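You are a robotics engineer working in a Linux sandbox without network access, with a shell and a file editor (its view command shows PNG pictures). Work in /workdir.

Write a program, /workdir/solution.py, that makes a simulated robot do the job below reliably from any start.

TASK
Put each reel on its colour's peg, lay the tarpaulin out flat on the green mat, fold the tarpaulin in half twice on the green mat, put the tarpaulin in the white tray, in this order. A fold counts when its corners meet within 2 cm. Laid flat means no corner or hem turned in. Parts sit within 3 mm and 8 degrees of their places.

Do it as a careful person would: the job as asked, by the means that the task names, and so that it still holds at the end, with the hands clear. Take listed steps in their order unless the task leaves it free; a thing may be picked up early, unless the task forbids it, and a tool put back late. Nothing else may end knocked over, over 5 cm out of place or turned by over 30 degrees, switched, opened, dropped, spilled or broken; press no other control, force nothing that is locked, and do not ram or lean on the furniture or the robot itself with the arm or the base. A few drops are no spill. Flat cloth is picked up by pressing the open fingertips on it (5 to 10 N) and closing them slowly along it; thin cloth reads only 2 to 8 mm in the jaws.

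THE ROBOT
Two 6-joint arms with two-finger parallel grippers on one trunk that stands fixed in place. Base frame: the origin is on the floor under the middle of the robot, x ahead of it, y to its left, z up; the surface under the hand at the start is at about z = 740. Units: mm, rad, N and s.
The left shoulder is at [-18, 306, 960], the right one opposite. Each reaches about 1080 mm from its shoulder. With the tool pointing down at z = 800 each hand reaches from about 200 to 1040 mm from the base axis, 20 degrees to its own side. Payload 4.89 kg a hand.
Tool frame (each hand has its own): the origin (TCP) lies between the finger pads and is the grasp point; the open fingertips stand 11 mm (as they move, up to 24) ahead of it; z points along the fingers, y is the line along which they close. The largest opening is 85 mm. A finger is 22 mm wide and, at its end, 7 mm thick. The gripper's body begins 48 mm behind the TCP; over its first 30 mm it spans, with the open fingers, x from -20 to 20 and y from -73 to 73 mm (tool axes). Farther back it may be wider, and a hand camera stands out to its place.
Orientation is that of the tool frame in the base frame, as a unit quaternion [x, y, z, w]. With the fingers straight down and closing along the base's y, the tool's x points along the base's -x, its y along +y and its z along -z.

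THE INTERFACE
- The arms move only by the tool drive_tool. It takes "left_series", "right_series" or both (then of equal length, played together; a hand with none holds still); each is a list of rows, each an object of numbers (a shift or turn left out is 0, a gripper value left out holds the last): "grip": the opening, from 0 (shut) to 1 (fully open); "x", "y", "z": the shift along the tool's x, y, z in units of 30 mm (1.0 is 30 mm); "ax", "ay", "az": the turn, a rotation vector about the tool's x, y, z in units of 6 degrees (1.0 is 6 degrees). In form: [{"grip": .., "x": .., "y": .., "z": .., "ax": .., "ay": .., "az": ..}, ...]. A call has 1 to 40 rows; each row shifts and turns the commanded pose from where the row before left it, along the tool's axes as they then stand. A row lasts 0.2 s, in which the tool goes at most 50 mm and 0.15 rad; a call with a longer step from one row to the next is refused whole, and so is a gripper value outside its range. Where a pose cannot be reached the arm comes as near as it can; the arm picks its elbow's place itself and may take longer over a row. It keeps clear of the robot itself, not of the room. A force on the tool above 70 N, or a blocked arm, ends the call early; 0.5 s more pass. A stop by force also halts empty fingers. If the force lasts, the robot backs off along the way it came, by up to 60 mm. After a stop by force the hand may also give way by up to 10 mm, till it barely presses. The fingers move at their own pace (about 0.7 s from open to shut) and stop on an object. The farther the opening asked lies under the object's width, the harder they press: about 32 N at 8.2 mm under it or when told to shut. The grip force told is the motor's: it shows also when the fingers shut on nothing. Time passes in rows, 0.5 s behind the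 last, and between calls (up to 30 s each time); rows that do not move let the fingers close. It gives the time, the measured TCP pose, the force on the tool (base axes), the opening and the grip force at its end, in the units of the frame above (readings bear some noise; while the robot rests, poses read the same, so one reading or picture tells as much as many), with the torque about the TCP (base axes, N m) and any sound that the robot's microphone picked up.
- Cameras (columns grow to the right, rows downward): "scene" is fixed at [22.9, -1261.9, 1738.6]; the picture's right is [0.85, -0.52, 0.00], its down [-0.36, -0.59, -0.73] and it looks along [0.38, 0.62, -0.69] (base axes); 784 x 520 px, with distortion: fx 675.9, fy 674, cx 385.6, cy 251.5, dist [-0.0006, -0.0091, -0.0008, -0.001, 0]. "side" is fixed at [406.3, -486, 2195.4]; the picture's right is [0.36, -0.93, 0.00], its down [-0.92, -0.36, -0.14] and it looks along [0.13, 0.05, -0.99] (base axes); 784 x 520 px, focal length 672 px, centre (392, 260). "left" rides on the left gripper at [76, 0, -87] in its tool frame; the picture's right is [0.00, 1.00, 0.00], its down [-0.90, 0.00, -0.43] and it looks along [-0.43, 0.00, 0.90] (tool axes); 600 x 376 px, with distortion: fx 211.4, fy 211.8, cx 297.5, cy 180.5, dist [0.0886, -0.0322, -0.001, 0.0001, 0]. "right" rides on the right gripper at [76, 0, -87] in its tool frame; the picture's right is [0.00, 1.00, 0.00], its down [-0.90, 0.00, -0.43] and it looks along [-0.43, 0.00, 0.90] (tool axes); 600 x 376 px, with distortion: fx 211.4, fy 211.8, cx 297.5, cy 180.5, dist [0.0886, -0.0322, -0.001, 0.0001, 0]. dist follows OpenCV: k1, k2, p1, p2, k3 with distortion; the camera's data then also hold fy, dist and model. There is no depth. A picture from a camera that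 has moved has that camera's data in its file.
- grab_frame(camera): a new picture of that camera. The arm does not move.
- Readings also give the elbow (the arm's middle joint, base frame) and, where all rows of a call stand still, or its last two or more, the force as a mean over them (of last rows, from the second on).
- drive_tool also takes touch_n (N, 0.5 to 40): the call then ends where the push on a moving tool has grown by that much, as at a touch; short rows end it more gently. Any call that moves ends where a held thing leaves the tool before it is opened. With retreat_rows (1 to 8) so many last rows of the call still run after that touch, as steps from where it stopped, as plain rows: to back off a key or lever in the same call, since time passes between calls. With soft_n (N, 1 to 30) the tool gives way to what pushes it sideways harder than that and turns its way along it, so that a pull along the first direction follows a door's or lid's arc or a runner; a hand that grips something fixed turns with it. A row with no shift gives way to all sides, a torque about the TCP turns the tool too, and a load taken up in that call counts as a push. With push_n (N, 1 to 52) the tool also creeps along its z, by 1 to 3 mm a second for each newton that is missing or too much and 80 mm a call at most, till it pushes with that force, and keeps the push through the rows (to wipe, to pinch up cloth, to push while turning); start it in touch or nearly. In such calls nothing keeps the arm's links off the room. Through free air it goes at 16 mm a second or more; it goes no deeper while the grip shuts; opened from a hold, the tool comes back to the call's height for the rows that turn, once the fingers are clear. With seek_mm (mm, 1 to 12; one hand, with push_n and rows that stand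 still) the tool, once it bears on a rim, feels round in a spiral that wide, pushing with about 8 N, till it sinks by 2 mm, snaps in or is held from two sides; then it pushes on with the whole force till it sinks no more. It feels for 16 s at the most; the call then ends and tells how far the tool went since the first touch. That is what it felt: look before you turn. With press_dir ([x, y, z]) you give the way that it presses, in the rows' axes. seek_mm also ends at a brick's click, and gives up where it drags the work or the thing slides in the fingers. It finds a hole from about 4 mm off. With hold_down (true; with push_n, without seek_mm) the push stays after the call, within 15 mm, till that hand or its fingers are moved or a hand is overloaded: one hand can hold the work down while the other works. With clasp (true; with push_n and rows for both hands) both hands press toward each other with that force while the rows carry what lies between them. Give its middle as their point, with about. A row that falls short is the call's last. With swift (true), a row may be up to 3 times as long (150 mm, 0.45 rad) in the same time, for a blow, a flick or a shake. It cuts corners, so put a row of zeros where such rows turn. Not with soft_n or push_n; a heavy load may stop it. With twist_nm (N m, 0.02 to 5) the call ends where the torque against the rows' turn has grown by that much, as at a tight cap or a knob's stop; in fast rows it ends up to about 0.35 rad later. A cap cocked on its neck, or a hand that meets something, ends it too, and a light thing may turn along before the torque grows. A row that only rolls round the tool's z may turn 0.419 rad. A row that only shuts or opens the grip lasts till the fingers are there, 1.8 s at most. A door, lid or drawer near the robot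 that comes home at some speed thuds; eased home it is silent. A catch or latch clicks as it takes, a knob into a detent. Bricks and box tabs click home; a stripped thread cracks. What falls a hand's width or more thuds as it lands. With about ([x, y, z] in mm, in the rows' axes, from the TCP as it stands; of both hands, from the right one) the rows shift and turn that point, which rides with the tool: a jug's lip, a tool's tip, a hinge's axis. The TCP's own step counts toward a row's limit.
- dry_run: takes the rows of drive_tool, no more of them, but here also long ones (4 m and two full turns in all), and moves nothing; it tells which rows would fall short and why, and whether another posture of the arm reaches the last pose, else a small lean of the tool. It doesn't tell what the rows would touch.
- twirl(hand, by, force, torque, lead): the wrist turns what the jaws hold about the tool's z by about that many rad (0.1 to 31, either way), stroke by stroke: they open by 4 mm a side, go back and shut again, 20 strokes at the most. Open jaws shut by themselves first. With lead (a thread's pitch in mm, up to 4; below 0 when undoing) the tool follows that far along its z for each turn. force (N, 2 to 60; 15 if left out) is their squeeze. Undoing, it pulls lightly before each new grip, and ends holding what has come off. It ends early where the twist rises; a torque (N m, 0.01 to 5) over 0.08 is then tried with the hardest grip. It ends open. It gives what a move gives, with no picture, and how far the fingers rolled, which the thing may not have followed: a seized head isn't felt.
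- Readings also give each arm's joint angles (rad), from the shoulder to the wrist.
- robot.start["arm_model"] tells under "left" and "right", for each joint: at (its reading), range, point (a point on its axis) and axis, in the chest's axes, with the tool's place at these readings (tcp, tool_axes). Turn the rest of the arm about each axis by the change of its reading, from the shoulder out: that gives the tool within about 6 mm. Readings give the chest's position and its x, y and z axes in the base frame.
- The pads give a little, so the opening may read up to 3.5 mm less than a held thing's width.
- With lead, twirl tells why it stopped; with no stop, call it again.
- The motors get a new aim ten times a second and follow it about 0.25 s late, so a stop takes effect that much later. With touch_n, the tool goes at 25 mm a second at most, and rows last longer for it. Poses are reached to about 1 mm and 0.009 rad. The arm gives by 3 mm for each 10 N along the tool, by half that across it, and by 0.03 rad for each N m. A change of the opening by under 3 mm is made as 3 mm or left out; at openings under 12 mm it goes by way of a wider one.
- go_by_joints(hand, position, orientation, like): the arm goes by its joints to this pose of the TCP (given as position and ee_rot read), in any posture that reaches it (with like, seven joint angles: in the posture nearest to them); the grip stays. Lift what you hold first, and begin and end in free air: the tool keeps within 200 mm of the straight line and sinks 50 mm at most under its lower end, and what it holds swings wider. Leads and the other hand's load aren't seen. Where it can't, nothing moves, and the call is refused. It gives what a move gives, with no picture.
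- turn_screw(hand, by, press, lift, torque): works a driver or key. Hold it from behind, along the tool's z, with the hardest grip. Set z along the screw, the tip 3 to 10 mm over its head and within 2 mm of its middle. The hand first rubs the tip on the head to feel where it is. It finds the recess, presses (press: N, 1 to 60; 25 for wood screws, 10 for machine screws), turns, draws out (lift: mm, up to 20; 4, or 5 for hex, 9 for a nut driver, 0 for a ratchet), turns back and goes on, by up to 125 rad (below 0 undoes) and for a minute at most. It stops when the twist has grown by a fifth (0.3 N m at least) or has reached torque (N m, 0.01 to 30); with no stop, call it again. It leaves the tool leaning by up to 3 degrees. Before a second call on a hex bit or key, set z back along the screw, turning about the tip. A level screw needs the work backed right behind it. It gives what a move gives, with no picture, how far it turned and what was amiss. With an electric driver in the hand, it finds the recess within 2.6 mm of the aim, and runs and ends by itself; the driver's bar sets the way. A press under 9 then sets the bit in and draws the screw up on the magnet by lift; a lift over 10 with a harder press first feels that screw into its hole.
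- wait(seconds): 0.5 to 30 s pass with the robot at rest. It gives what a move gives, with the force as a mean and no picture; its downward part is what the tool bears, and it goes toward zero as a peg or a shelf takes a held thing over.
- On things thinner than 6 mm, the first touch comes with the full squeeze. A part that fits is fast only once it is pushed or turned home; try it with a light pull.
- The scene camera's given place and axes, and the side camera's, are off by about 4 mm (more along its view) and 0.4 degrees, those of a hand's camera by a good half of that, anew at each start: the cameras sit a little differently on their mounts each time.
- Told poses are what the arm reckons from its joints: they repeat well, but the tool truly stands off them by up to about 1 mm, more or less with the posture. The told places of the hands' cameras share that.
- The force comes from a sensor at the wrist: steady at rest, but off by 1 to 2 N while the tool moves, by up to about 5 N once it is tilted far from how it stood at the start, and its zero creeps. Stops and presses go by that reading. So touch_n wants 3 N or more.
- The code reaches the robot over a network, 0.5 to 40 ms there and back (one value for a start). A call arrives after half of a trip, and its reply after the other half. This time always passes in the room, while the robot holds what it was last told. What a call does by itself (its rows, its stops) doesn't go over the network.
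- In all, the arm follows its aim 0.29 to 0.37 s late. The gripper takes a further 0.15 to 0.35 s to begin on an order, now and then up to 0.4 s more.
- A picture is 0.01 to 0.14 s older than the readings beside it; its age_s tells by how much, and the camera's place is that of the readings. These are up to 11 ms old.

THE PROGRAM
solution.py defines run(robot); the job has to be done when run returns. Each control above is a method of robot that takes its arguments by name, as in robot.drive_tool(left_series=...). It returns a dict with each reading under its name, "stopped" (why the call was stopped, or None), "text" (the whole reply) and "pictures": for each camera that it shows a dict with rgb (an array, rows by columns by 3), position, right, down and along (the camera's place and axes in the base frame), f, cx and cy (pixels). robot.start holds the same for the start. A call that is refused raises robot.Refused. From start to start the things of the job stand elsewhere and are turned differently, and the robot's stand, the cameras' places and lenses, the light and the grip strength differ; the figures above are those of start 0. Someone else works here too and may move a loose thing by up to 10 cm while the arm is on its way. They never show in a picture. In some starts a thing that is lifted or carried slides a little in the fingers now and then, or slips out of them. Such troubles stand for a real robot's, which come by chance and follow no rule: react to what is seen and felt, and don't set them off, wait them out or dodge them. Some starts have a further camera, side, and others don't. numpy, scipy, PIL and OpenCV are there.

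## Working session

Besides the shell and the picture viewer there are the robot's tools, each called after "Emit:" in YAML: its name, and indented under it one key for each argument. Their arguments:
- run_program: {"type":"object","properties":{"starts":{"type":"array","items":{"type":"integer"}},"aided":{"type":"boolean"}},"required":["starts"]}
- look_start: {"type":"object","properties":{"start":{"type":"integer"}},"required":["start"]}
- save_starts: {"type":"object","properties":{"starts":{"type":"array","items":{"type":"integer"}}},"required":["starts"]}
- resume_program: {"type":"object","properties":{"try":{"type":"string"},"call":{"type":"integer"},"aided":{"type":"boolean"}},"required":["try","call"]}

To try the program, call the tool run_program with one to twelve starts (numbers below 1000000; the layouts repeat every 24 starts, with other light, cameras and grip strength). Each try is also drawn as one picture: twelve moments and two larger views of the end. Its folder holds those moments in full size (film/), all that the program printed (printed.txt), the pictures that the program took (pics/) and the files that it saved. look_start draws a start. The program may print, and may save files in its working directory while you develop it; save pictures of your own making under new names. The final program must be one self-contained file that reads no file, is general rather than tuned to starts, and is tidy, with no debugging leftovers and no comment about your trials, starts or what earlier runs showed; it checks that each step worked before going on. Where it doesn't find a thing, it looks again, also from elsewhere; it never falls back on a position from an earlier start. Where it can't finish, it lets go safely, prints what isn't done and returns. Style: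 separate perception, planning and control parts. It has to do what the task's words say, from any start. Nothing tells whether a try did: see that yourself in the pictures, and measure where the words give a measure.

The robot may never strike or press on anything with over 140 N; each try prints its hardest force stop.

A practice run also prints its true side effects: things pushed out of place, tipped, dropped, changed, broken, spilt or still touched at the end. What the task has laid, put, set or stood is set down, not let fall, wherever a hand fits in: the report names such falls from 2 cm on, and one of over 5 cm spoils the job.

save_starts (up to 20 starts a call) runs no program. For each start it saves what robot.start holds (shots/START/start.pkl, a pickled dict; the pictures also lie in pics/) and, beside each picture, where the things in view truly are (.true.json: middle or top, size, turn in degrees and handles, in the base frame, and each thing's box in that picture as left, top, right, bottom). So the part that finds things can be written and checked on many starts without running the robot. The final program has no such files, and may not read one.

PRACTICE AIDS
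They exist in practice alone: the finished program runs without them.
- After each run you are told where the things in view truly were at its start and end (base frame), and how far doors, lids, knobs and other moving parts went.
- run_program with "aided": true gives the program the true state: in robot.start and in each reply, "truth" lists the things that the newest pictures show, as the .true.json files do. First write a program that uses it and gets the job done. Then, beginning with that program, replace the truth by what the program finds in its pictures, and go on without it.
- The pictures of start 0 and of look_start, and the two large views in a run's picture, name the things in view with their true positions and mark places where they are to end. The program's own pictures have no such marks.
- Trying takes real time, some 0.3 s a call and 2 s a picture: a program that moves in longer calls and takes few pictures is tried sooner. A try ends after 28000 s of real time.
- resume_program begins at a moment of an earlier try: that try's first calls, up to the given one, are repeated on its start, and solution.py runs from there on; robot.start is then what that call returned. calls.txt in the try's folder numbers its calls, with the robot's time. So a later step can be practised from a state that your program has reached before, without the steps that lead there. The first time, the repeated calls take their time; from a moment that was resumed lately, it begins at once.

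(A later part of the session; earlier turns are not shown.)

Emit:
run_program:
  starts: [2425,2426,2427,2428,2430,2431,2433,2432,972,979]
  aided: true

```text
start 2425: the program ran to its end; ended at 307 s after 165 calls; force stops 0; side effects: none; picture: runs/072_start2425/film.png
truly, at the start (base frame, mm): red strap reel middle [747.0, 151.0, 755.0], turned 56.0 degrees; yellow strap reel middle [865.0, 43.0, 755.0], turned 118.0 degrees; green strap reel middle [790.0, 273.0, 755.0], turned -120.0 degrees; black strap reel middle [780.0, 67.0, 755.0], turned -90.0 degrees; tarpaulin middle [736.0, 522.0, 741.0], its own corners [[909.0, 647.0, 710.0], [563.0, 647.0, 757.0], [560.0, 387.0, 742.0], [919.0, 401.0, 743.0]], 98% lying open; green mat top [760.0, 190.0, 742.0], turned -90.0 degrees; white tray top [803.0, -145.0, 745.0], turned -90.0 degrees; spare servo middle [682.0, -305.0, 750.0], turned -82.0 degrees; white tray middle [765.0, -145.0, 758.0], turned -90.0 degrees; spares box left front ear middle [675.0, -387.0, 741.0], turned to -0.0 degrees (shut 90.0, open 0.0); bearing packet middle [790.0, -305.0, 749.0], turned -96.0 degrees; spares box left side middle [764.0, -387.0, 741.0], turned to -0.0 degrees (shut 90.0, open 0.0)
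truly, at the end (base frame, mm): red strap reel middle [640.0, -72.0, 758.0], turned 56.0 degrees; yellow strap reel middle [640.0, -120.0, 758.0], turned 117.0 degrees; green strap reel middle [640.0, -169.0, 758.0], turned -120.0 degrees; black strap reel middle [641.0, -219.0, 758.0], turned -89.0 degrees; tarpaulin middle [803.0, -146.0, 752.0], its own corners [[749.0, -54.0, 752.0], [746.0, -63.0, 750.0], [747.0, -61.0, 748.0], [754.0, -67.0, 746.0]], 25% lying open; green mat top [760.0, 190.0, 742.0], turned -90.0 degrees; white tray top [803.0, -145.0, 745.0], turned -90.0 degrees; spare servo middle [682.0, -305.0, 750.0], turned -82.0 degrees; spares box left front ear middle [675.0, -387.0, 741.0], turned to -0.0 degrees (shut 90.0, open 0.0); spares box inner wall middle [616.0, -500.0, 741.0], turned to -0.0 degrees (shut 90.0, open 0.0); spares box wall top middle [645.0, -500.0, 741.0], turned to -0.0 degrees (shut 90.0, open 0.0); spares box front wall middle [675.0, -500.0, 741.0], turned to -0.0 degrees (shut 90.0, open 0.0); spares box left side middle [764.0, -387.0, 741.0], turned to -0.0 degrees (shut 90.0, open 0.0); bearing packet middle [790.0, -305.0, 749.0], turned -96.0 degrees
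truly, parts that move: spares box left front ear turns from 90 (shut) to 0 (open) degrees: -0 at the start, -0 to -0 on the way, -0 at the end; spares box left side turns from 90 (shut) to 0 (open) degrees: -0 at the start, -0 to -0 on the way, -0 at the end; spares box inner wall turns from 90 (shut) to 0 (open) degrees: -0 at the start, -0 to -0 on the way, -0 at the end; spares box wall top turns from 90 (shut) to 0 (open) degrees: -0 at the start, -0 to -0 on the way, -0 at the end; spares box front wall turns from 90 (shut) to 0 (open) degrees: -0 at the start, -0 to -0 on the way, -0 at the end; spares box left back ear turns from 90 (shut) to 0 (open) degrees: 0 at the start, 0 to 0 on the way, 0 at the end; spares box left lid wing turns from 90 (shut) to 0 (open) degrees: 0 at the start, 0 to 0 on the way, 0 at the end; spares box right front ear turns from 90 (shut) to 0 (open) degrees: -0 at the start, -0 to -0 on the way, -0 at the end
Done.

start 2426: the program ran to its end; ended at 331 s after 176 calls; force stops 0; side effects: none; picture: runs/072_start2426/film.png
truly, at the start (base frame, mm): red strap reel middle [742.0, 225.0, 755.0], turned -7.0 degrees; yellow strap reel middle [786.0, 170.0, 755.0], turned -126.0 degrees; green strap reel middle [670.0, 137.0, 755.0], turned -120.0 degrees; black strap reel middle [819.0, 83.0, 755.0], turned 10.0 degrees; tarpaulin middle [671.0, 569.0, 741.0], its own corners [[862.0, 699.0, 742.0], [511.0, 699.0, 743.0], [483.0, 449.0, 741.0], [843.0, 431.0, 743.0]], 100% lying open; green mat top [710.0, 240.0, 742.0], turned -90.0 degrees; white tray top [753.0, -95.0, 745.0], turned -90.0 degrees; white tray middle [715.0, -95.0, 758.0], turned -90.0 degrees; spare servo middle [632.0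, -255.0, 750.0], turned -82.0 degrees; bearing packet middle [740.0, -255.0, 749.0], turned -96.0 degrees
truly, at the end (base frame, mm): red strap reel middle [591.0, -22.0, 758.0], turned -7.0 degrees; yellow strap reel middle [590.0, -71.0, 758.0], turned -127.0 degrees; green strap reel middle [591.0, -119.0, 758.0], turned -120.0 degrees; black strap reel middle [591.0, -169.0, 758.0], turned 11.0 degrees; tarpaulin middle [751.0, -98.0, 753.0], its own corners [[691.0, -12.0, 748.0], [692.0, -19.0, 748.0], [688.0, -18.0, 746.0], [703.0, -21.0, 746.0]], 23% lying open; green mat top [710.0, 240.0, 742.0], turned -90.0 degrees; white tray top [753.0, -95.0, 745.0], turned -90.0 degrees; spare servo middle [632.0, -255.0, 750.0], turned -82.0 degrees; spares box left front ear middle [625.0, -337.0, 741.0], turned to -0.0 degrees (shut 90.0, open 0.0); spares box inner wall middle [566.0, -450.0, 741.0], turned to -0.0 degrees (shut 90.0, open 0.0); spares box wall top middle [595.0, -450.0, 741.0], turned to -0.0 degrees (shut 90.0, open 0.0); spares box front wall middle [625.0, -450.0, 741.0], turned to -0.0 degrees (shut 90.0, open 0.0); spares box left side middle [714.0, -337.0, 741.0], turned to -0.0 degrees (shut 90.0, open 0.0); bearing packet middle [740.0, -255.0, 749.0], turned -96.0 degrees; white tray middle [715.0, -95.0, 758.0], turned -90.0 degrees
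truly, parts that move: spares box left front ear turns from 90 (shut) to 0 (open) degrees: -0 at the start, -0 to -0 on the way, -0 at the end; spares box left side turns from 90 (shut) to 0 (open) degrees: -0 at the start, -0 to -0 on the way, -0 at the end; spares box inner wall turns from 90 (shut) to 0 (open) degrees: -0 at the start, -0 to -0 on the way, -0 at the end; spares box wall top turns from 90 (shut) to 0 (open) degrees: -0 at the start, -0 to -0 on the way, -0 at the end; spares box front wall turns from 90 (shut) to 0 (open) degrees: -0 at the start, -0 to -0 on the way, -0 at the end; spares box left back ear turns from 90 (shut) to 0 (open) degrees: 0 at the start, 0 to 0 on the way, 0 at the end; spares box left lid wing turns from 90 (shut) to 0 (open) degrees: 0 at the start, 0 to 0 on the way, 0 at the end; spares box right front ear turns from 90 (shut) to 0 (open) degrees: -0 at the start, -0 to -0 on the way, -0 at the end
Done.

start 2427: the program ran to its end; ended at 313 s after 166 calls; force stops 0; side effects: none; picture: runs/072_start2427/film.png
truly, at the start (base frame, mm): red strap reel middle [677.0, 112.0, 755.0], turned 63.0 degrees; yellow strap reel middle [624.0, 169.0, 755.0], turned -133.0 degrees; green strap reel middle [589.0, 241.0, 755.0], turned 76.0 degrees; black strap reel middle [775.0, 117.0, 755.0], turned 178.0 degrees; tarpaulin middle [675.0, 570.0, 742.0], its own corners [[857.0, 699.0, 756.0], [510.0, 697.0, 743.0], [494.0, 439.0, 742.0], [854.0, 441.0, 744.0]], 100% lying open; green mat top [710.0, 240.0, 742.0], turned -90.0 degrees; white tray top [753.0, -95.0, 745.0], turned -90.0 degrees; white tray middle [715.0, -95.0, 758.0], turned -90.0 degrees; spare servo middle [632.0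, -255.0, 750.0], turned -82.0 degrees; bearing packet middle [740.0, -255.0, 749.0], turned -96.0 degrees; spares box left front ear middle [625.0, -337.0, 741.0], turned to -0.0 degrees (shut 90.0, open 0.0); spares box left side middle [714.0, -337.0, 741.0], turned to -0.0 degrees (shut 90.0, open 0.0); spares box left back ear middle [802.0, -337.0, 741.0], turned to 0.0 degrees (shut 90.0, open 0.0); spares box left lid wing middle [892.0, -347.0, 741.0], turned to 0.0 degrees (shut 90.0, open 0.0); spares box front wall middle [625.0, -450.0, 741.0], turned to -0.0 degrees (shut 90.0, open 0.0); spares box wall top middle [595.0, -450.0, 741.0], turned to -0.0 degrees (shut 90.0, open 0.0)
truly, at the end (base frame, mm): red strap reel middle [589.0, -22.0, 758.0], turned 63.0 degrees; yellow strap reel middle [590.0, -71.0, 758.0], turned -133.0 degrees; green strap reel middle [589.0, -120.0, 758.0], turned 77.0 degrees; black strap reel middle [590.0, -169.0, 758.0], turned 178.0 degrees; tarpaulin middle [753.0, -95.0, 752.0], its own corners [[694.0, -4.0, 748.0], [696.0, -11.0, 748.0], [690.0, -13.0, 746.0], [705.0, -16.0, 746.0]], 25% lying open; green mat top [710.0, 240.0, 742.0], turned -90.0 degrees; white tray top [753.0, -95.0, 745.0], turned -90.0 degrees; spare servo middle [632.0, -255.0, 750.0], turned -82.0 degrees; spares box left front ear middle [625.0, -337.0, 741.0], turned to -0.0 degrees (shut 90.0, open 0.0); spares box inner wall middle [566.0, -450.0, 741.0], turned to -0.0 degrees (shut 90.0, open 0.0); spares box wall top middle [595.0, -450.0, 741.0], turned to -0.0 degrees (shut 90.0, open 0.0); spares box front wall middle [625.0, -450.0, 741.0], turned to -0.0 degrees (shut 90.0, open 0.0); spares box left side middle [714.0,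 -337.0, 741.0], turned to -0.0 degrees (shut 90.0, open 0.0); bearing packet middle [740.0, -255.0, 749.0], turned -96.0 degrees; white tray middle [715.0, -95.0, 758.0], turned -90.0 degrees
truly, parts that move: spares box left front ear turns from 90 (shut) to 0 (open) degrees: -0 at the start, -0 to -0 on the way, -0 at the end; spares box left side turns from 90 (shut) to 0 (open) degrees: -0 at the start, -0 to -0 on the way, -0 at the end; spares box left back ear turns from 90 (shut) to 0 (open) degrees: 0 at the start, 0 to 0 on the way, 0 at the end; spares box left lid wing turns from 90 (shut) to 0 (open) degrees: 0 at the start, 0 to 0 on the way, 0 at the end; spares box front wall turns from 90 (shut) to 0 (open) degrees: -0 at the start, -0 to -0 on the way, -0 at the end; spares box wall top turns from 90 (shut) to 0 (open) degrees: -0 at the start, -0 to -0 on the way, -0 at the end; spares box inner wall turns from 90 (shut) to 0 (open) degrees: -0 at the start, -0 to -0 on the way, -0 at the end; spares box back wall turns from 90 (shut) to 0 (open) degrees: -0 at the start, -0 to -0 on the way, -0 at the end
Done.

start 2428: the program ran to its end; ended at 313 s after 166 calls; force stops 0; side effects: none; picture: runs/072_start2428/film.png
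truly, at the start (base frame, mm): red strap reel middle [800.0, 205.0, 755.0], turned 14.0 degrees; yellow strap reel middle [726.0, 212.0, 755.0], turned -153.0 degrees; green strap reel middle [841.0, 105.0, 755.0], turned 78.0 degrees; black strap reel middle [631.0, 281.0, 755.0], turned 128.0 degrees; tarpaulin middle [714.0, 602.0, 741.0], its own corners [[901.0, 741.0, 738.0], [541.0, 741.0, 739.0], [532.0, 471.0, 744.0], [893.0, 472.0, 743.0]], 100% lying open; green mat top [710.0, 290.0, 742.0], turned -90.0 degrees; white tray top [753.0, -45.0, 745.0], turned -90.0 degrees; white tray middle [715.0, -45.0, 758.0], turned -90.0 degrees; spare servo middle [632.0, -205.0, 750.0], turned -82.0 degrees; bearing packet middle [740.0, -205.0, 749.0], turned -96.0 degrees; spares box left front ear middle [625.0, -287.0, 741.0], turned to -0.0 degrees (shut 90.0, open 0.0); spares box left side middle [714.0, -287.0, 741.0], turned to -0.0 degrees (shut 90.0, open 0.0)
truly, at the end (base frame, mm): red strap reel middle [589.0, 29.0, 758.0], turned 15.0 degrees; yellow strap reel middle [590.0, -20.0, 758.0], turned 176.0 degrees; green strap reel middle [591.0, -70.0, 758.0], turned 78.0 degrees; black strap reel middle [590.0, -119.0, 758.0], turned 129.0 degrees; tarpaulin middle [753.0, -44.0, 753.0], its own corners [[693.0, 43.0, 749.0], [695.0, 35.0, 749.0], [687.0, 35.0, 746.0], [701.0, 32.0, 746.0]], 25% lying open; green mat top [710.0, 290.0, 742.0], turned -90.0 degrees; white tray top [753.0, -45.0, 745.0], turned -90.0 degrees; spare servo middle [632.0, -205.0, 750.0], turned -82.0 degrees; spares box left front ear middle [625.0, -287.0, 741.0], turned to -0.0 degrees (shut 90.0, open 0.0); spares box inner wall middle [566.0, -400.0, 741.0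], turned to -0.0 degrees (shut 90.0, open 0.0); spares box wall top middle [595.0, -400.0, 741.0], turned to -0.0 degrees (shut 90.0, open 0.0); spares box front wall middle [625.0, -400.0, 741.0], turned to -0.0 degrees (shut 90.0, open 0.0); spares box left side middle [714.0, -287.0, 741.0], turned to -0.0 degrees (shut 90.0, open 0.0); bearing packet middle [740.0, -205.0, 749.0], turned -96.0 degrees; spares box middle [714.0, -400.0, 741.0], turned -90.0 degrees
truly, parts that move: spares box left front ear turns from 90 (shut) to 0 (open) degrees: -0 at the start, -0 to -0 on the way, -0 at the end; spares box left side turns from 90 (shut) to 0 (open) degrees: -0 at the start, -0 to -0 on the way, -0 at the end; spares box inner wall turns from 90 (shut) to 0 (open) degrees: -0 at the start, -0 to -0 on the way, -0 at the end; spares box wall top turns from 90 (shut) to 0 (open) degrees: -0 at the start, -0 to -0 on the way, -0 at the end; spares box front wall turns from 90 (shut) to 0 (open) degrees: -0 at the start, -0 to -0 on the way, -0 at the end; spares box left back ear turns from 90 (shut) to 0 (open) degrees: 0 at the start, 0 to 0 on the way, 0 at the end; spares box left lid wing turns from 90 (shut) to 0 (open) degrees: 0 at the start, 0 to 0 on the way, 0 at the end; spares box right front ear turns from 90 (shut) to 0 (open) degrees: -0 at the start, -0 to -0 on the way, -0 at the end
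Done.

start 2430: the program ran to its end; ended at 316 s after 166 calls; force stops 0; side effects: none; picture: runs/072_start2430/film.png
truly, at the start (base frame, mm): red strap reel middle [785.0, 91.0, 755.0], turned -55.0 degrees; yellow strap reel middle [732.0, 235.0, 755.0], turned -132.0 degrees; green strap reel middle [707.0, 154.0, 755.0], turned -127.0 degrees; black strap reel middle [874.0, 143.0, 755.0], turned -52.0 degrees; tarpaulin middle [765.0, 554.0, 741.0], its own corners [[952.0, 693.0, 736.0], [592.0, 693.0, 737.0], [583.0, 423.0, 744.0], [944.0, 424.0, 743.0]], 100% lying open; green mat top [760.0, 240.0, 742.0], turned -90.0 degrees; white tray top [803.0, -95.0, 745.0], turned -90.0 degrees; white tray middle [765.0, -95.0, 758.0], turned -90.0 degrees; spare servo middle [682.0, -255.0, 750.0], turned -82.0 degrees; bearing packet middle [790.0, -255.0, 749.0], turned -96.0 degrees; spares box left front ear middle [675.0, -337.0, 741.0], turned to -0.0 degrees (shut 90.0, open 0.0)
truly, at the end (base frame, mm): red strap reel middle [640.0, -22.0, 758.0], turned -54.0 degrees; yellow strap reel middle [640.0, -71.0, 758.0], turned -132.0 degrees; green strap reel middle [640.0, -120.0, 758.0], turned -127.0 degrees; black strap reel middle [640.0, -169.0, 758.0], turned -52.0 degrees; tarpaulin middle [803.0, -98.0, 753.0], its own corners [[746.0, -11.0, 749.0], [746.0, -18.0, 749.0], [738.0, -15.0, 747.0], [750.0, -19.0, 746.0]], 25% lying open; green mat top [760.0, 240.0, 742.0], turned -90.0 degrees; white tray top [803.0, -95.0, 745.0], turned -90.0 degrees; spare servo middle [682.0, -255.0, 750.0], turned -82.0 degrees; spares box left front ear middle [675.0, -337.0, 741.0], turned to -0.0 degrees (shut 90.0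, open 0.0); spares box inner wall middle [616.0, -450.0, 741.0], turned to -0.0 degrees (shut 90.0, open 0.0); spares box wall top middle [645.0, -450.0, 741.0], turned to -0.0 degrees (shut 90.0, open 0.0); spares box front wall middle [675.0, -450.0, 741.0], turned to -0.0 degrees (shut 90.0, open 0.0); spares box left side middle [764.0, -337.0, 741.0], turned to -0.0 degrees (shut 90.0, open 0.0)
truly, parts that move: spares box left front ear turns from 90 (shut) to 0 (open) degrees: -0 at the start, -0 to -0 on the way, -0 at the end; spares box left side turns from 90 (shut) to 0 (open) degrees: -0 at the start, -0 to -0 on the way, -0 at the end; spares box inner wall turns from 90 (shut) to 0 (open) degrees: -0 at the start, -0 to -0 on the way, -0 at the end; spares box wall top turns from 90 (shut) to 0 (open) degrees: -0 at the start, -0 to -0 on the way, -0 at the end; spares box front wall turns from 90 (shut) to 0 (open) degrees: -0 at the start, -0 to -0 on the way, -0 at the end; spares box left back ear turns from 90 (shut) to 0 (open) degrees: 0 at the start, 0 to 0 on the way, 0 at the end; spares box left lid wing turns from 90 (shut) to 0 (open) degrees: 0 at the start, 0 to 0 on the way, 0 at the end; spares box back wall turns from 90 (shut) to 0 (open) degrees: -0 at the start, -0 to -0 on the way, -0 at the end
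Done.

start 2431: the program ran to its end; ended at 380 s after 214 calls; force stops 1, the hardest at 96 N; side effects: none; picture: runs/072_start2431/film.png
truly, at the start (base frame, mm): red strap reel middle [814.0, 46.0, 755.0], turned 126.0 degrees; yellow strap reel middle [698.0, 188.0, 755.0], turned 93.0 degrees; green strap reel middle [709.0, 120.0, 755.0], turned 126.0 degrees; black strap reel middle [641.0, 100.0, 755.0], turned -12.0 degrees; tarpaulin middle [796.0, 516.0, 741.0], its own corners [[959.0, 640.0, 723.0], [620.0, 648.0, 740.0], [621.0, 378.0, 744.0], [980.0, 396.0, 741.0]], 100% lying open; green mat top [760.0, 190.0, 742.0], turned -90.0 degrees; white tray top [803.0, -145.0, 745.0], turned -90.0 degrees; white tray middle [765.0, -145.0, 758.0], turned -90.0 degrees; spare servo middle [682.0, -305.0, 750.0], turned -82.0 degrees; bearing packet middle [790.0, -305.0, 749.0], turned -96.0 degrees; spares box left front ear middle [675.0, -387.0, 741.0], turned to -0.0 degrees (shut 90.0, open 0.0)
truly, at the end (base frame, mm): red strap reel middle [639.0, -72.0, 758.0], turned 127.0 degrees; yellow strap reel middle [639.0, -121.0, 758.0], turned 93.0 degrees; green strap reel middle [639.0, -170.0, 758.0], turned 127.0 degrees; black strap reel middle [639.0, -219.0, 758.0], turned -4.0 degrees; tarpaulin middle [843.0, 170.0, 743.0], its own corners [[708.0, 353.0, 743.0], [693.0, 12.0, 743.0], [960.0, -15.0, 743.0], [976.0, 341.0, 741.0]], 99% lying open; green mat top [760.0, 190.0, 742.0], turned -90.0 degrees; white tray top [803.0, -145.0, 745.0], turned -90.0 degrees
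truly, parts that move: spares box left front ear turns from 90 (shut) to 0 (open) degrees: -0 at the start, -0 to -0 on the way, -0 at the end; spares box left side turns from 90 (shut) to 0 (open) degrees: -0 at the start, -0 to -0 on the way, -0 at the end; spares box inner wall turns from 90 (shut) to 0 (open) degrees: -0 at the start, -0 to -0 on the way, -0 at the end; spares box wall top turns from 90 (shut) to 0 (open) degrees: -0 at the start, -0 to -0 on the way, -0 at the end; spares box front wall turns from 90 (shut) to 0 (open) degrees: -0 at the start, -0 to -0 on the way, -0 at the end; spares box left back ear turns from 90 (shut) to 0 (open) degrees: 0 at the start, 0 to 0 on the way, 0 at the end; spares box left lid wing turns from 90 (shut) to 0 (open) degrees: 0 at the start, 0 to 0 on the way, 0 at the end; spares box right front ear turns from 90 (shut) to 0 (open) degrees: -0 at the start, -0 to -0 on the way, -0 at the end
The black reel: the fingers missed it.
Stopped: it does not lie flat on the mat.
Not done: laying the tarpaulin out; the first fold; the second fold; the tarpaulin in the tray.

start 2433: the program ran to its end; ended at 355 s after 187 calls; force stops 0; side effects: none; picture: runs/072_start2433/film.png
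truly, at the start (base frame, mm): red strap reel middle [661.0, 23.0, 755.0], turned -153.0 degrees; yellow strap reel middle [770.0, 134.0, 755.0], turned 167.0 degrees; green strap reel middle [615.0, 103.0, 755.0], turned 127.0 degrees; black strap reel middle [768.0, -3.0, 755.0], turned 47.0 degrees; tarpaulin middle [662.0, 459.0, 741.0], its own corners [[853.0, 591.0, 736.0], [494.0, 596.0, 734.0], [476.0, 336.0, 740.0], [836.0, 325.0, 743.0]], 100% lying open; green mat top [710.0, 140.0, 742.0], turned -90.0 degrees; white tray top [753.0, -195.0, 745.0], turned -90.0 degrees; white tray middle [715.0, -195.0, 758.0], turned -90.0 degrees; spare servo middle [632.0, -355.0, 750.0], turned -82.0 degrees; bearing packet middle [740.0, -355.0, 749.0], turned -96.0 degrees; spares box left front ear middle [625.0, -437.0, 741.0], turned to -0.0 degrees (shut 90.0, open 0.0)
truly, at the end (base frame, mm): red strap reel middle [590.0, -121.0, 758.0], turned -153.0 degrees; yellow strap reel middle [590.0, -171.0, 758.0], turned 166.0 degrees; green strap reel middle [591.0, -220.0, 758.0], turned 127.0 degrees; black strap reel middle [589.0, -269.0, 758.0], turned 47.0 degrees; tarpaulin middle [750.0, -195.0, 754.0], its own corners [[693.0, -107.0, 749.0], [692.0, -114.0, 748.0], [687.0, -111.0, 746.0], [701.0, -116.0, 746.0]], 25% lying open; green mat top [710.0, 140.0, 742.0], turned -90.0 degrees; white tray top [753.0, -195.0, 745.0], turned -90.0 degrees; spare servo middle [632.0, -355.0, 750.0], turned -82.0 degrees; spares box left front ear middle [625.0, -437.0, 741.0], turned to -0.0 degrees (shut 90.0, open 0.0); spares box inner wall middle [566.0, -550.0, 741.0], turned to -0.0 degrees (shut 90.0, open 0.0); spares box wall top middle [595.0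, -550.0, 741.0], turned to -0.0 degrees (shut 90.0, open 0.0); spares box front wall middle [625.0, -550.0, 741.0], turned to -0.0 degrees (shut 90.0, open 0.0); spares box left side middle [714.0, -437.0, 741.0], turned to -0.0 degrees (shut 90.0, open 0.0); bearing packet middle [740.0, -355.0, 749.0], turned -96.0 degrees; white tray middle [715.0, -195.0, 758.0], turned -90.0 degrees; spares box middle [714.0, -550.0, 741.0], turned -90.0 degrees
truly, parts that move: spares box left front ear turns from 90 (shut) to 0 (open) degrees: -0 at the start, -0 to -0 on the way, -0 at the end; spares box left side turns from 90 (shut) to 0 (open) degrees: -0 at the start, -0 to -0 on the way, -0 at the end; spares box inner wall turns from 90 (shut) to 0 (open) degrees: -0 at the start, -0 to -0 on the way, -0 at the end; spares box wall top turns from 90 (shut) to 0 (open) degrees: -0 at the start, -0 to -0 on the way, -0 at the end; spares box front wall turns from 90 (shut) to 0 (open) degrees: -0 at the start, -0 to -0 on the way, -0 at the end; spares box left back ear turns from 90 (shut) to 0 (open) degrees: 0 at the start, 0 to 0 on the way, 0 at the end; spares box left lid wing turns from 90 (shut) to 0 (open) degrees: 0 at the start, 0 to 0 on the way, 0 at the end; spares box right front ear turns from 90 (shut) to 0 (open) degrees: -0 at the start, -0 to -0 on the way, -0 at the end
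Done.

start 2432: the program ran to its end; ended at 328 s after 175 calls; force stops 0; side effects: none; picture: runs/072_start2432/film.png
truly, at the start (base frame, mm): red strap reel middle [565.0, 49.0, 755.0], turned -35.0 degrees; yellow strap reel middle [624.0, 29.0, 755.0], turned 26.0 degrees; green strap reel middle [508.0, 63.0, 755.0], turned -41.0 degrees; black strap reel middle [523.0, 128.0, 755.0], turned -4.0 degrees; tarpaulin middle [512.0, 473.0, 741.0], its own corners [[688.0, 595.0, 727.0], [359.0, 597.0, 713.0], [326.0, 350.0, 738.0], [687.0, 341.0, 744.0]], 98% lying open; green mat top [560.0, 140.0, 742.0], turned -90.0 degrees; white tray top [603.0, -195.0, 745.0], turned -90.0 degrees; white tray middle [565.0, -195.0, 758.0], turned -90.0 degrees; bearing packet middle [590.0, -355.0, 749.0], turned -96.0 degrees; spare servo middle [482.0, -355.0, 750.0], turned -82.0 degrees
truly, at the end (base frame, mm): red strap reel middle [440.0, -122.0, 758.0], turned -35.0 degrees; yellow strap reel middle [440.0, -170.0, 758.0], turned -18.0 degrees; green strap reel middle [440.0, -220.0, 758.0], turned -40.0 degrees; black strap reel middle [440.0, -269.0, 758.0], turned -5.0 degrees; tarpaulin middle [598.0, -196.0, 753.0], its own corners [[539.0, -106.0, 749.0], [540.0, -113.0, 747.0], [537.0, -114.0, 746.0], [552.0, -118.0, 746.0]], 25% lying open; green mat top [560.0, 140.0, 742.0], turned -90.0 degrees; white tray top [603.0, -195.0, 745.0], turned -90.0 degrees; spares box left front ear middle [475.0, -437.0, 741.0], turned to -0.0 degrees (shut 90.0, open 0.0); spares box front wall middle [475.0, -550.0, 741.0], turned to -0.0 degrees (shut 90.0, open 0.0); spare servo middle [482.0, -355.0, 750.0], turned -82.0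 degrees; spares box wall top middle [445.0, -550.0, 741.0], turned to -0.0 degrees (shut 90.0, open 0.0); spares box inner wall middle [416.0, -550.0, 741.0], turned to -0.0 degrees (shut 90.0, open 0.0); spares box left side middle [564.0, -437.0, 741.0], turned to -0.0 degrees (shut 90.0, open 0.0); spares box middle [564.0, -550.0, 741.0], turned -90.0 degrees; bearing packet middle [590.0, -355.0, 749.0], turned -96.0 degrees; spares box left back ear middle [652.0, -437.0, 741.0], turned to 0.0 degrees (shut 90.0, open 0.0)
truly, parts that move: spares box left front ear turns from 90 (shut) to 0 (open) degrees: -0 at the start, -0 to -0 on the way, -0 at the end; spares box left side turns from 90 (shut) to 0 (open) degrees: -0 at the start, -0 to -0 on the way, -0 at the end; spares box inner wall turns from 90 (shut) to 0 (open) degrees: -0 at the start, -0 to -0 on the way, -0 at the end; spares box wall top turns from 90 (shut) to 0 (open) degrees: -0 at the start, -0 to -0 on the way, -0 at the end; spares box front wall turns from 90 (shut) to 0 (open) degrees: -0 at the start, -0 to -0 on the way, -0 at the end; spares box left back ear turns from 90 (shut) to 0 (open) degrees: 0 at the start, 0 to 0 on the way, 0 at the end; spares box left lid wing turns from 90 (shut) to 0 (open) degrees: 0 at the start, 0 to 0 on the way, 0 at the end; spares box right front ear turns from 90 (shut) to 0 (open) degrees: -0 at the start, -0 to -0 on the way, -0 at the end
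Done.

start 972: the program ran to its end; ended at 319 s after 165 calls; force stops 0; side effects: none; picture: runs/072_start972/film.png
truly, at the start (base frame, mm): red strap reel middle [735.0, 169.0, 755.0], turned 51.0 degrees; yellow strap reel middle [609.0, 237.0, 755.0], turned 33.0 degrees; green strap reel middle [682.0, 66.0, 755.0], turned -76.0 degrees; black strap reel middle [787.0, 250.0, 755.0], turned -178.0 degrees; tarpaulin middle [662.0, 552.0, 741.0], its own corners [[811.0, 699.0, 718.0], [475.0, 661.0, 724.0], [504.0, 394.0, 742.0], [860.0, 456.0, 742.0]], 100% lying open; green mat top [710.0, 240.0, 742.0], turned -90.0 degrees; white tray top [753.0, -95.0, 745.0], turned -90.0 degrees; white tray middle [715.0, -95.0, 758.0], turned -90.0 degrees; spare servo middle [632.0, -255.0, 750.0], turned -82.0 degrees; bearing packet middle [740.0, -255.0, 749.0], turned -96.0 degrees; spares box left front ear middle [625.0, -337.0, 741.0], turned to -0.0 degrees (shut 90.0, open 0.0)
truly, at the end (base frame, mm): red strap reel middle [589.0, -23.0, 758.0], turned 51.0 degrees; yellow strap reel middle [589.0, -71.0, 758.0], turned 34.0 degrees; green strap reel middle [590.0, -121.0, 758.0], turned -76.0 degrees; black strap reel middle [590.0, -170.0, 758.0], turned -178.0 degrees; tarpaulin middle [755.0, -97.0, 751.0], its own corners [[693.0, -11.0, 747.0], [685.0, -19.0, 746.0], [693.0, -15.0, 751.0], [695.0, -13.0, 749.0]], 26% lying open; green mat top [710.0, 240.0, 742.0], turned -90.0 degrees; white tray top [753.0, -95.0, 745.0], turned -90.0 degrees; spare servo middle [632.0, -255.0, 750.0], turned -82.0 degrees; spares box left front ear middle [625.0, -337.0, 741.0], turned to -0.0 degrees (shut 90.0, open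 0.0); spares box inner wall middle [566.0, -450.0, 741.0], turned to -0.0 degrees (shut 90.0, open 0.0); spares box wall top middle [595.0, -450.0, 741.0], turned to -0.0 degrees (shut 90.0, open 0.0); spares box front wall middle [625.0, -450.0, 741.0], turned to -0.0 degrees (shut 90.0, open 0.0); spares box left side middle [714.0, -337.0, 741.0], turned to -0.0 degrees (shut 90.0, open 0.0); bearing packet middle [740.0, -255.0, 749.0], turned -96.0 degrees; spares box middle [714.0, -450.0, 741.0], turned -90.0 degrees; spares box right front ear middle [625.0, -563.0, 741.0], turned to -0.0 degrees (shut 90.0, open 0.0)
truly, parts that move: spares box left front ear turns from 90 (shut) to 0 (open) degrees: -0 at the start, -0 to -0 on the way, -0 at the end; spares box inner wall turns from 90 (shut) to 0 (open) degrees: -0 at the start, -0 to -0 on the way, -0 at the end; spares box left side turns from 90 (shut) to 0 (open) degrees: -0 at the start, -0 to -0 on the way, -0 at the end; spares box wall top turns from 90 (shut) to 0 (open) degrees: -0 at the start, -0 to -0 on the way, -0 at the end; spares box front wall turns from 90 (shut) to 0 (open) degrees: -0 at the start, -0 to -0 on the way, -0 at the end; spares box left back ear turns from 90 (shut) to 0 (open) degrees: 0 at the start, 0 to 0 on the way, 0 at the end; spares box left lid wing turns from 90 (shut) to 0 (open) degrees: 0 at the start, 0 to 0 on the way, 0 at the end; spares box back wall turns from 90 (shut) to 0 (open) degrees: -0 at the start, -0 to -0 on the way, -0 at the end
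Done.

start 979: the program ran to its end; ended at 353 s after 188 calls; force stops 0; side effects: none; picture: runs/072_start979/film.png
truly, at the start (base frame, mm): red strap reel middle [573.0, 73.0, 755.0], turned 102.0 degrees; yellow strap reel middle [522.0, 12.0, 755.0], turned -11.0 degrees; green strap reel middle [492.0, 238.0, 755.0], turned -25.0 degrees; black strap reel middle [655.0, 44.0, 755.0], turned -24.0 degrees; tarpaulin middle [563.0, 463.0, 741.0], its own corners [[750.0, 596.0, 731.0], [396.0, 599.0, 744.0], [381.0, 337.0, 745.0], [739.0, 331.0, 743.0]], 100% lying open; green mat top [560.0, 140.0, 742.0], turned -90.0 degrees; white tray top [603.0, -195.0, 745.0], turned -90.0 degrees; white tray middle [565.0, -195.0, 758.0], turned -90.0 degrees; bearing packet middle [590.0, -355.0, 749.0], turned -96.0 degrees; spare servo middle [482.0, -355.0, 750.0], turned -82.0 degrees; spares box left back ear middle [652.0, -437.0, 741.0], turned to 0.0 degrees (shut 90.0, open 0.0); spares box left side middle [564.0, -437.0, 741.0], turned to -0.0 degrees (shut 90.0, open 0.0); spares box left lid wing middle [742.0, -447.0, 741.0], turned to 0.0 degrees (shut 90.0, open 0.0); spares box left front ear middle [475.0, -437.0, 741.0], turned to -0.0 degrees (shut 90.0, open 0.0)
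truly, at the end (base frame, mm): red strap reel middle [440.0, -122.0, 758.0], turned 103.0 degrees; yellow strap reel middle [440.0, -171.0, 758.0], turned -11.0 degrees; green strap reel middle [440.0, -220.0, 758.0], turned 18.0 degrees; black strap reel middle [440.0, -269.0, 758.0], turned -23.0 degrees; tarpaulin middle [600.0, -195.0, 753.0], its own corners [[542.0, -105.0, 749.0], [540.0, -115.0, 749.0], [538.0, -111.0, 748.0], [546.0, -118.0, 746.0]], 24% lying open; green mat top [560.0, 140.0, 742.0], turned -90.0 degrees; white tray top [603.0, -195.0, 745.0], turned -90.0 degrees; spares box left front ear middle [475.0, -437.0, 741.0], turned to -0.0 degrees (shut 90.0, open 0.0); spares box front wall middle [475.0, -550.0, 741.0], turned to -0.0 degrees (shut 90.0, open 0.0); spares box wall top middle [445.0, -550.0, 741.0], turned to -0.0 degrees (shut 90.0, open 0.0); spare servo middle [482.0, -355.0, 750.0], turned -82.0 degrees; spares box inner wall middle [416.0, -550.0, 741.0], turned to -0.0 degrees (shut 90.0, open 0.0); spares box left side middle [564.0, -437.0, 741.0], turned to -0.0 degrees (shut 90.0, open 0.0); spares box middle [564.0, -550.0, 741.0], turned -90.0 degrees; bearing packet middle [590.0, -355.0, 749.0], turned -96.0 degrees; spares box left back ear middle [652.0, -437.0, 741.0], turned to 0.0 degrees (shut 90.0, open 0.0)
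truly, parts that move: spares box left back ear turns from 90 (shut) to 0 (open) degrees: 0 at the start, 0 to 0 on the way, 0 at the end; spares box left side turns from 90 (shut) to 0 (open) degrees: -0 at the start, -0 to -0 on the way, -0 at the end; spares box left lid wing turns from 90 (shut) to 0 (open) degrees: 0 at the start, 0 to 0 on the way, 0 at the end; spares box left front ear turns from 90 (shut) to 0 (open) degrees: -0 at the start, -0 to -0 on the way, -0 at the end; spares box inner wall turns from 90 (shut) to 0 (open) degrees: -0 at the start, -0 to -0 on the way, -0 at the end; spares box wall top turns from 90 (shut) to 0 (open) degrees: -0 at the start, -0 to -0 on the way, -0 at the end; spares box front wall turns from 90 (shut) to 0 (open) degrees: -0 at the start, -0 to -0 on the way, -0 at the end; spares box right front ear turns from 90 (shut) to 0 (open) degrees: -0 at the start, -0 to -0 on the way, -0 at the end
The green reel: the fingers missed it.
The green reel: stopped in row 15 (left hand): the held thing left the tool; the commanded pose is now the measured one.
Done.
```

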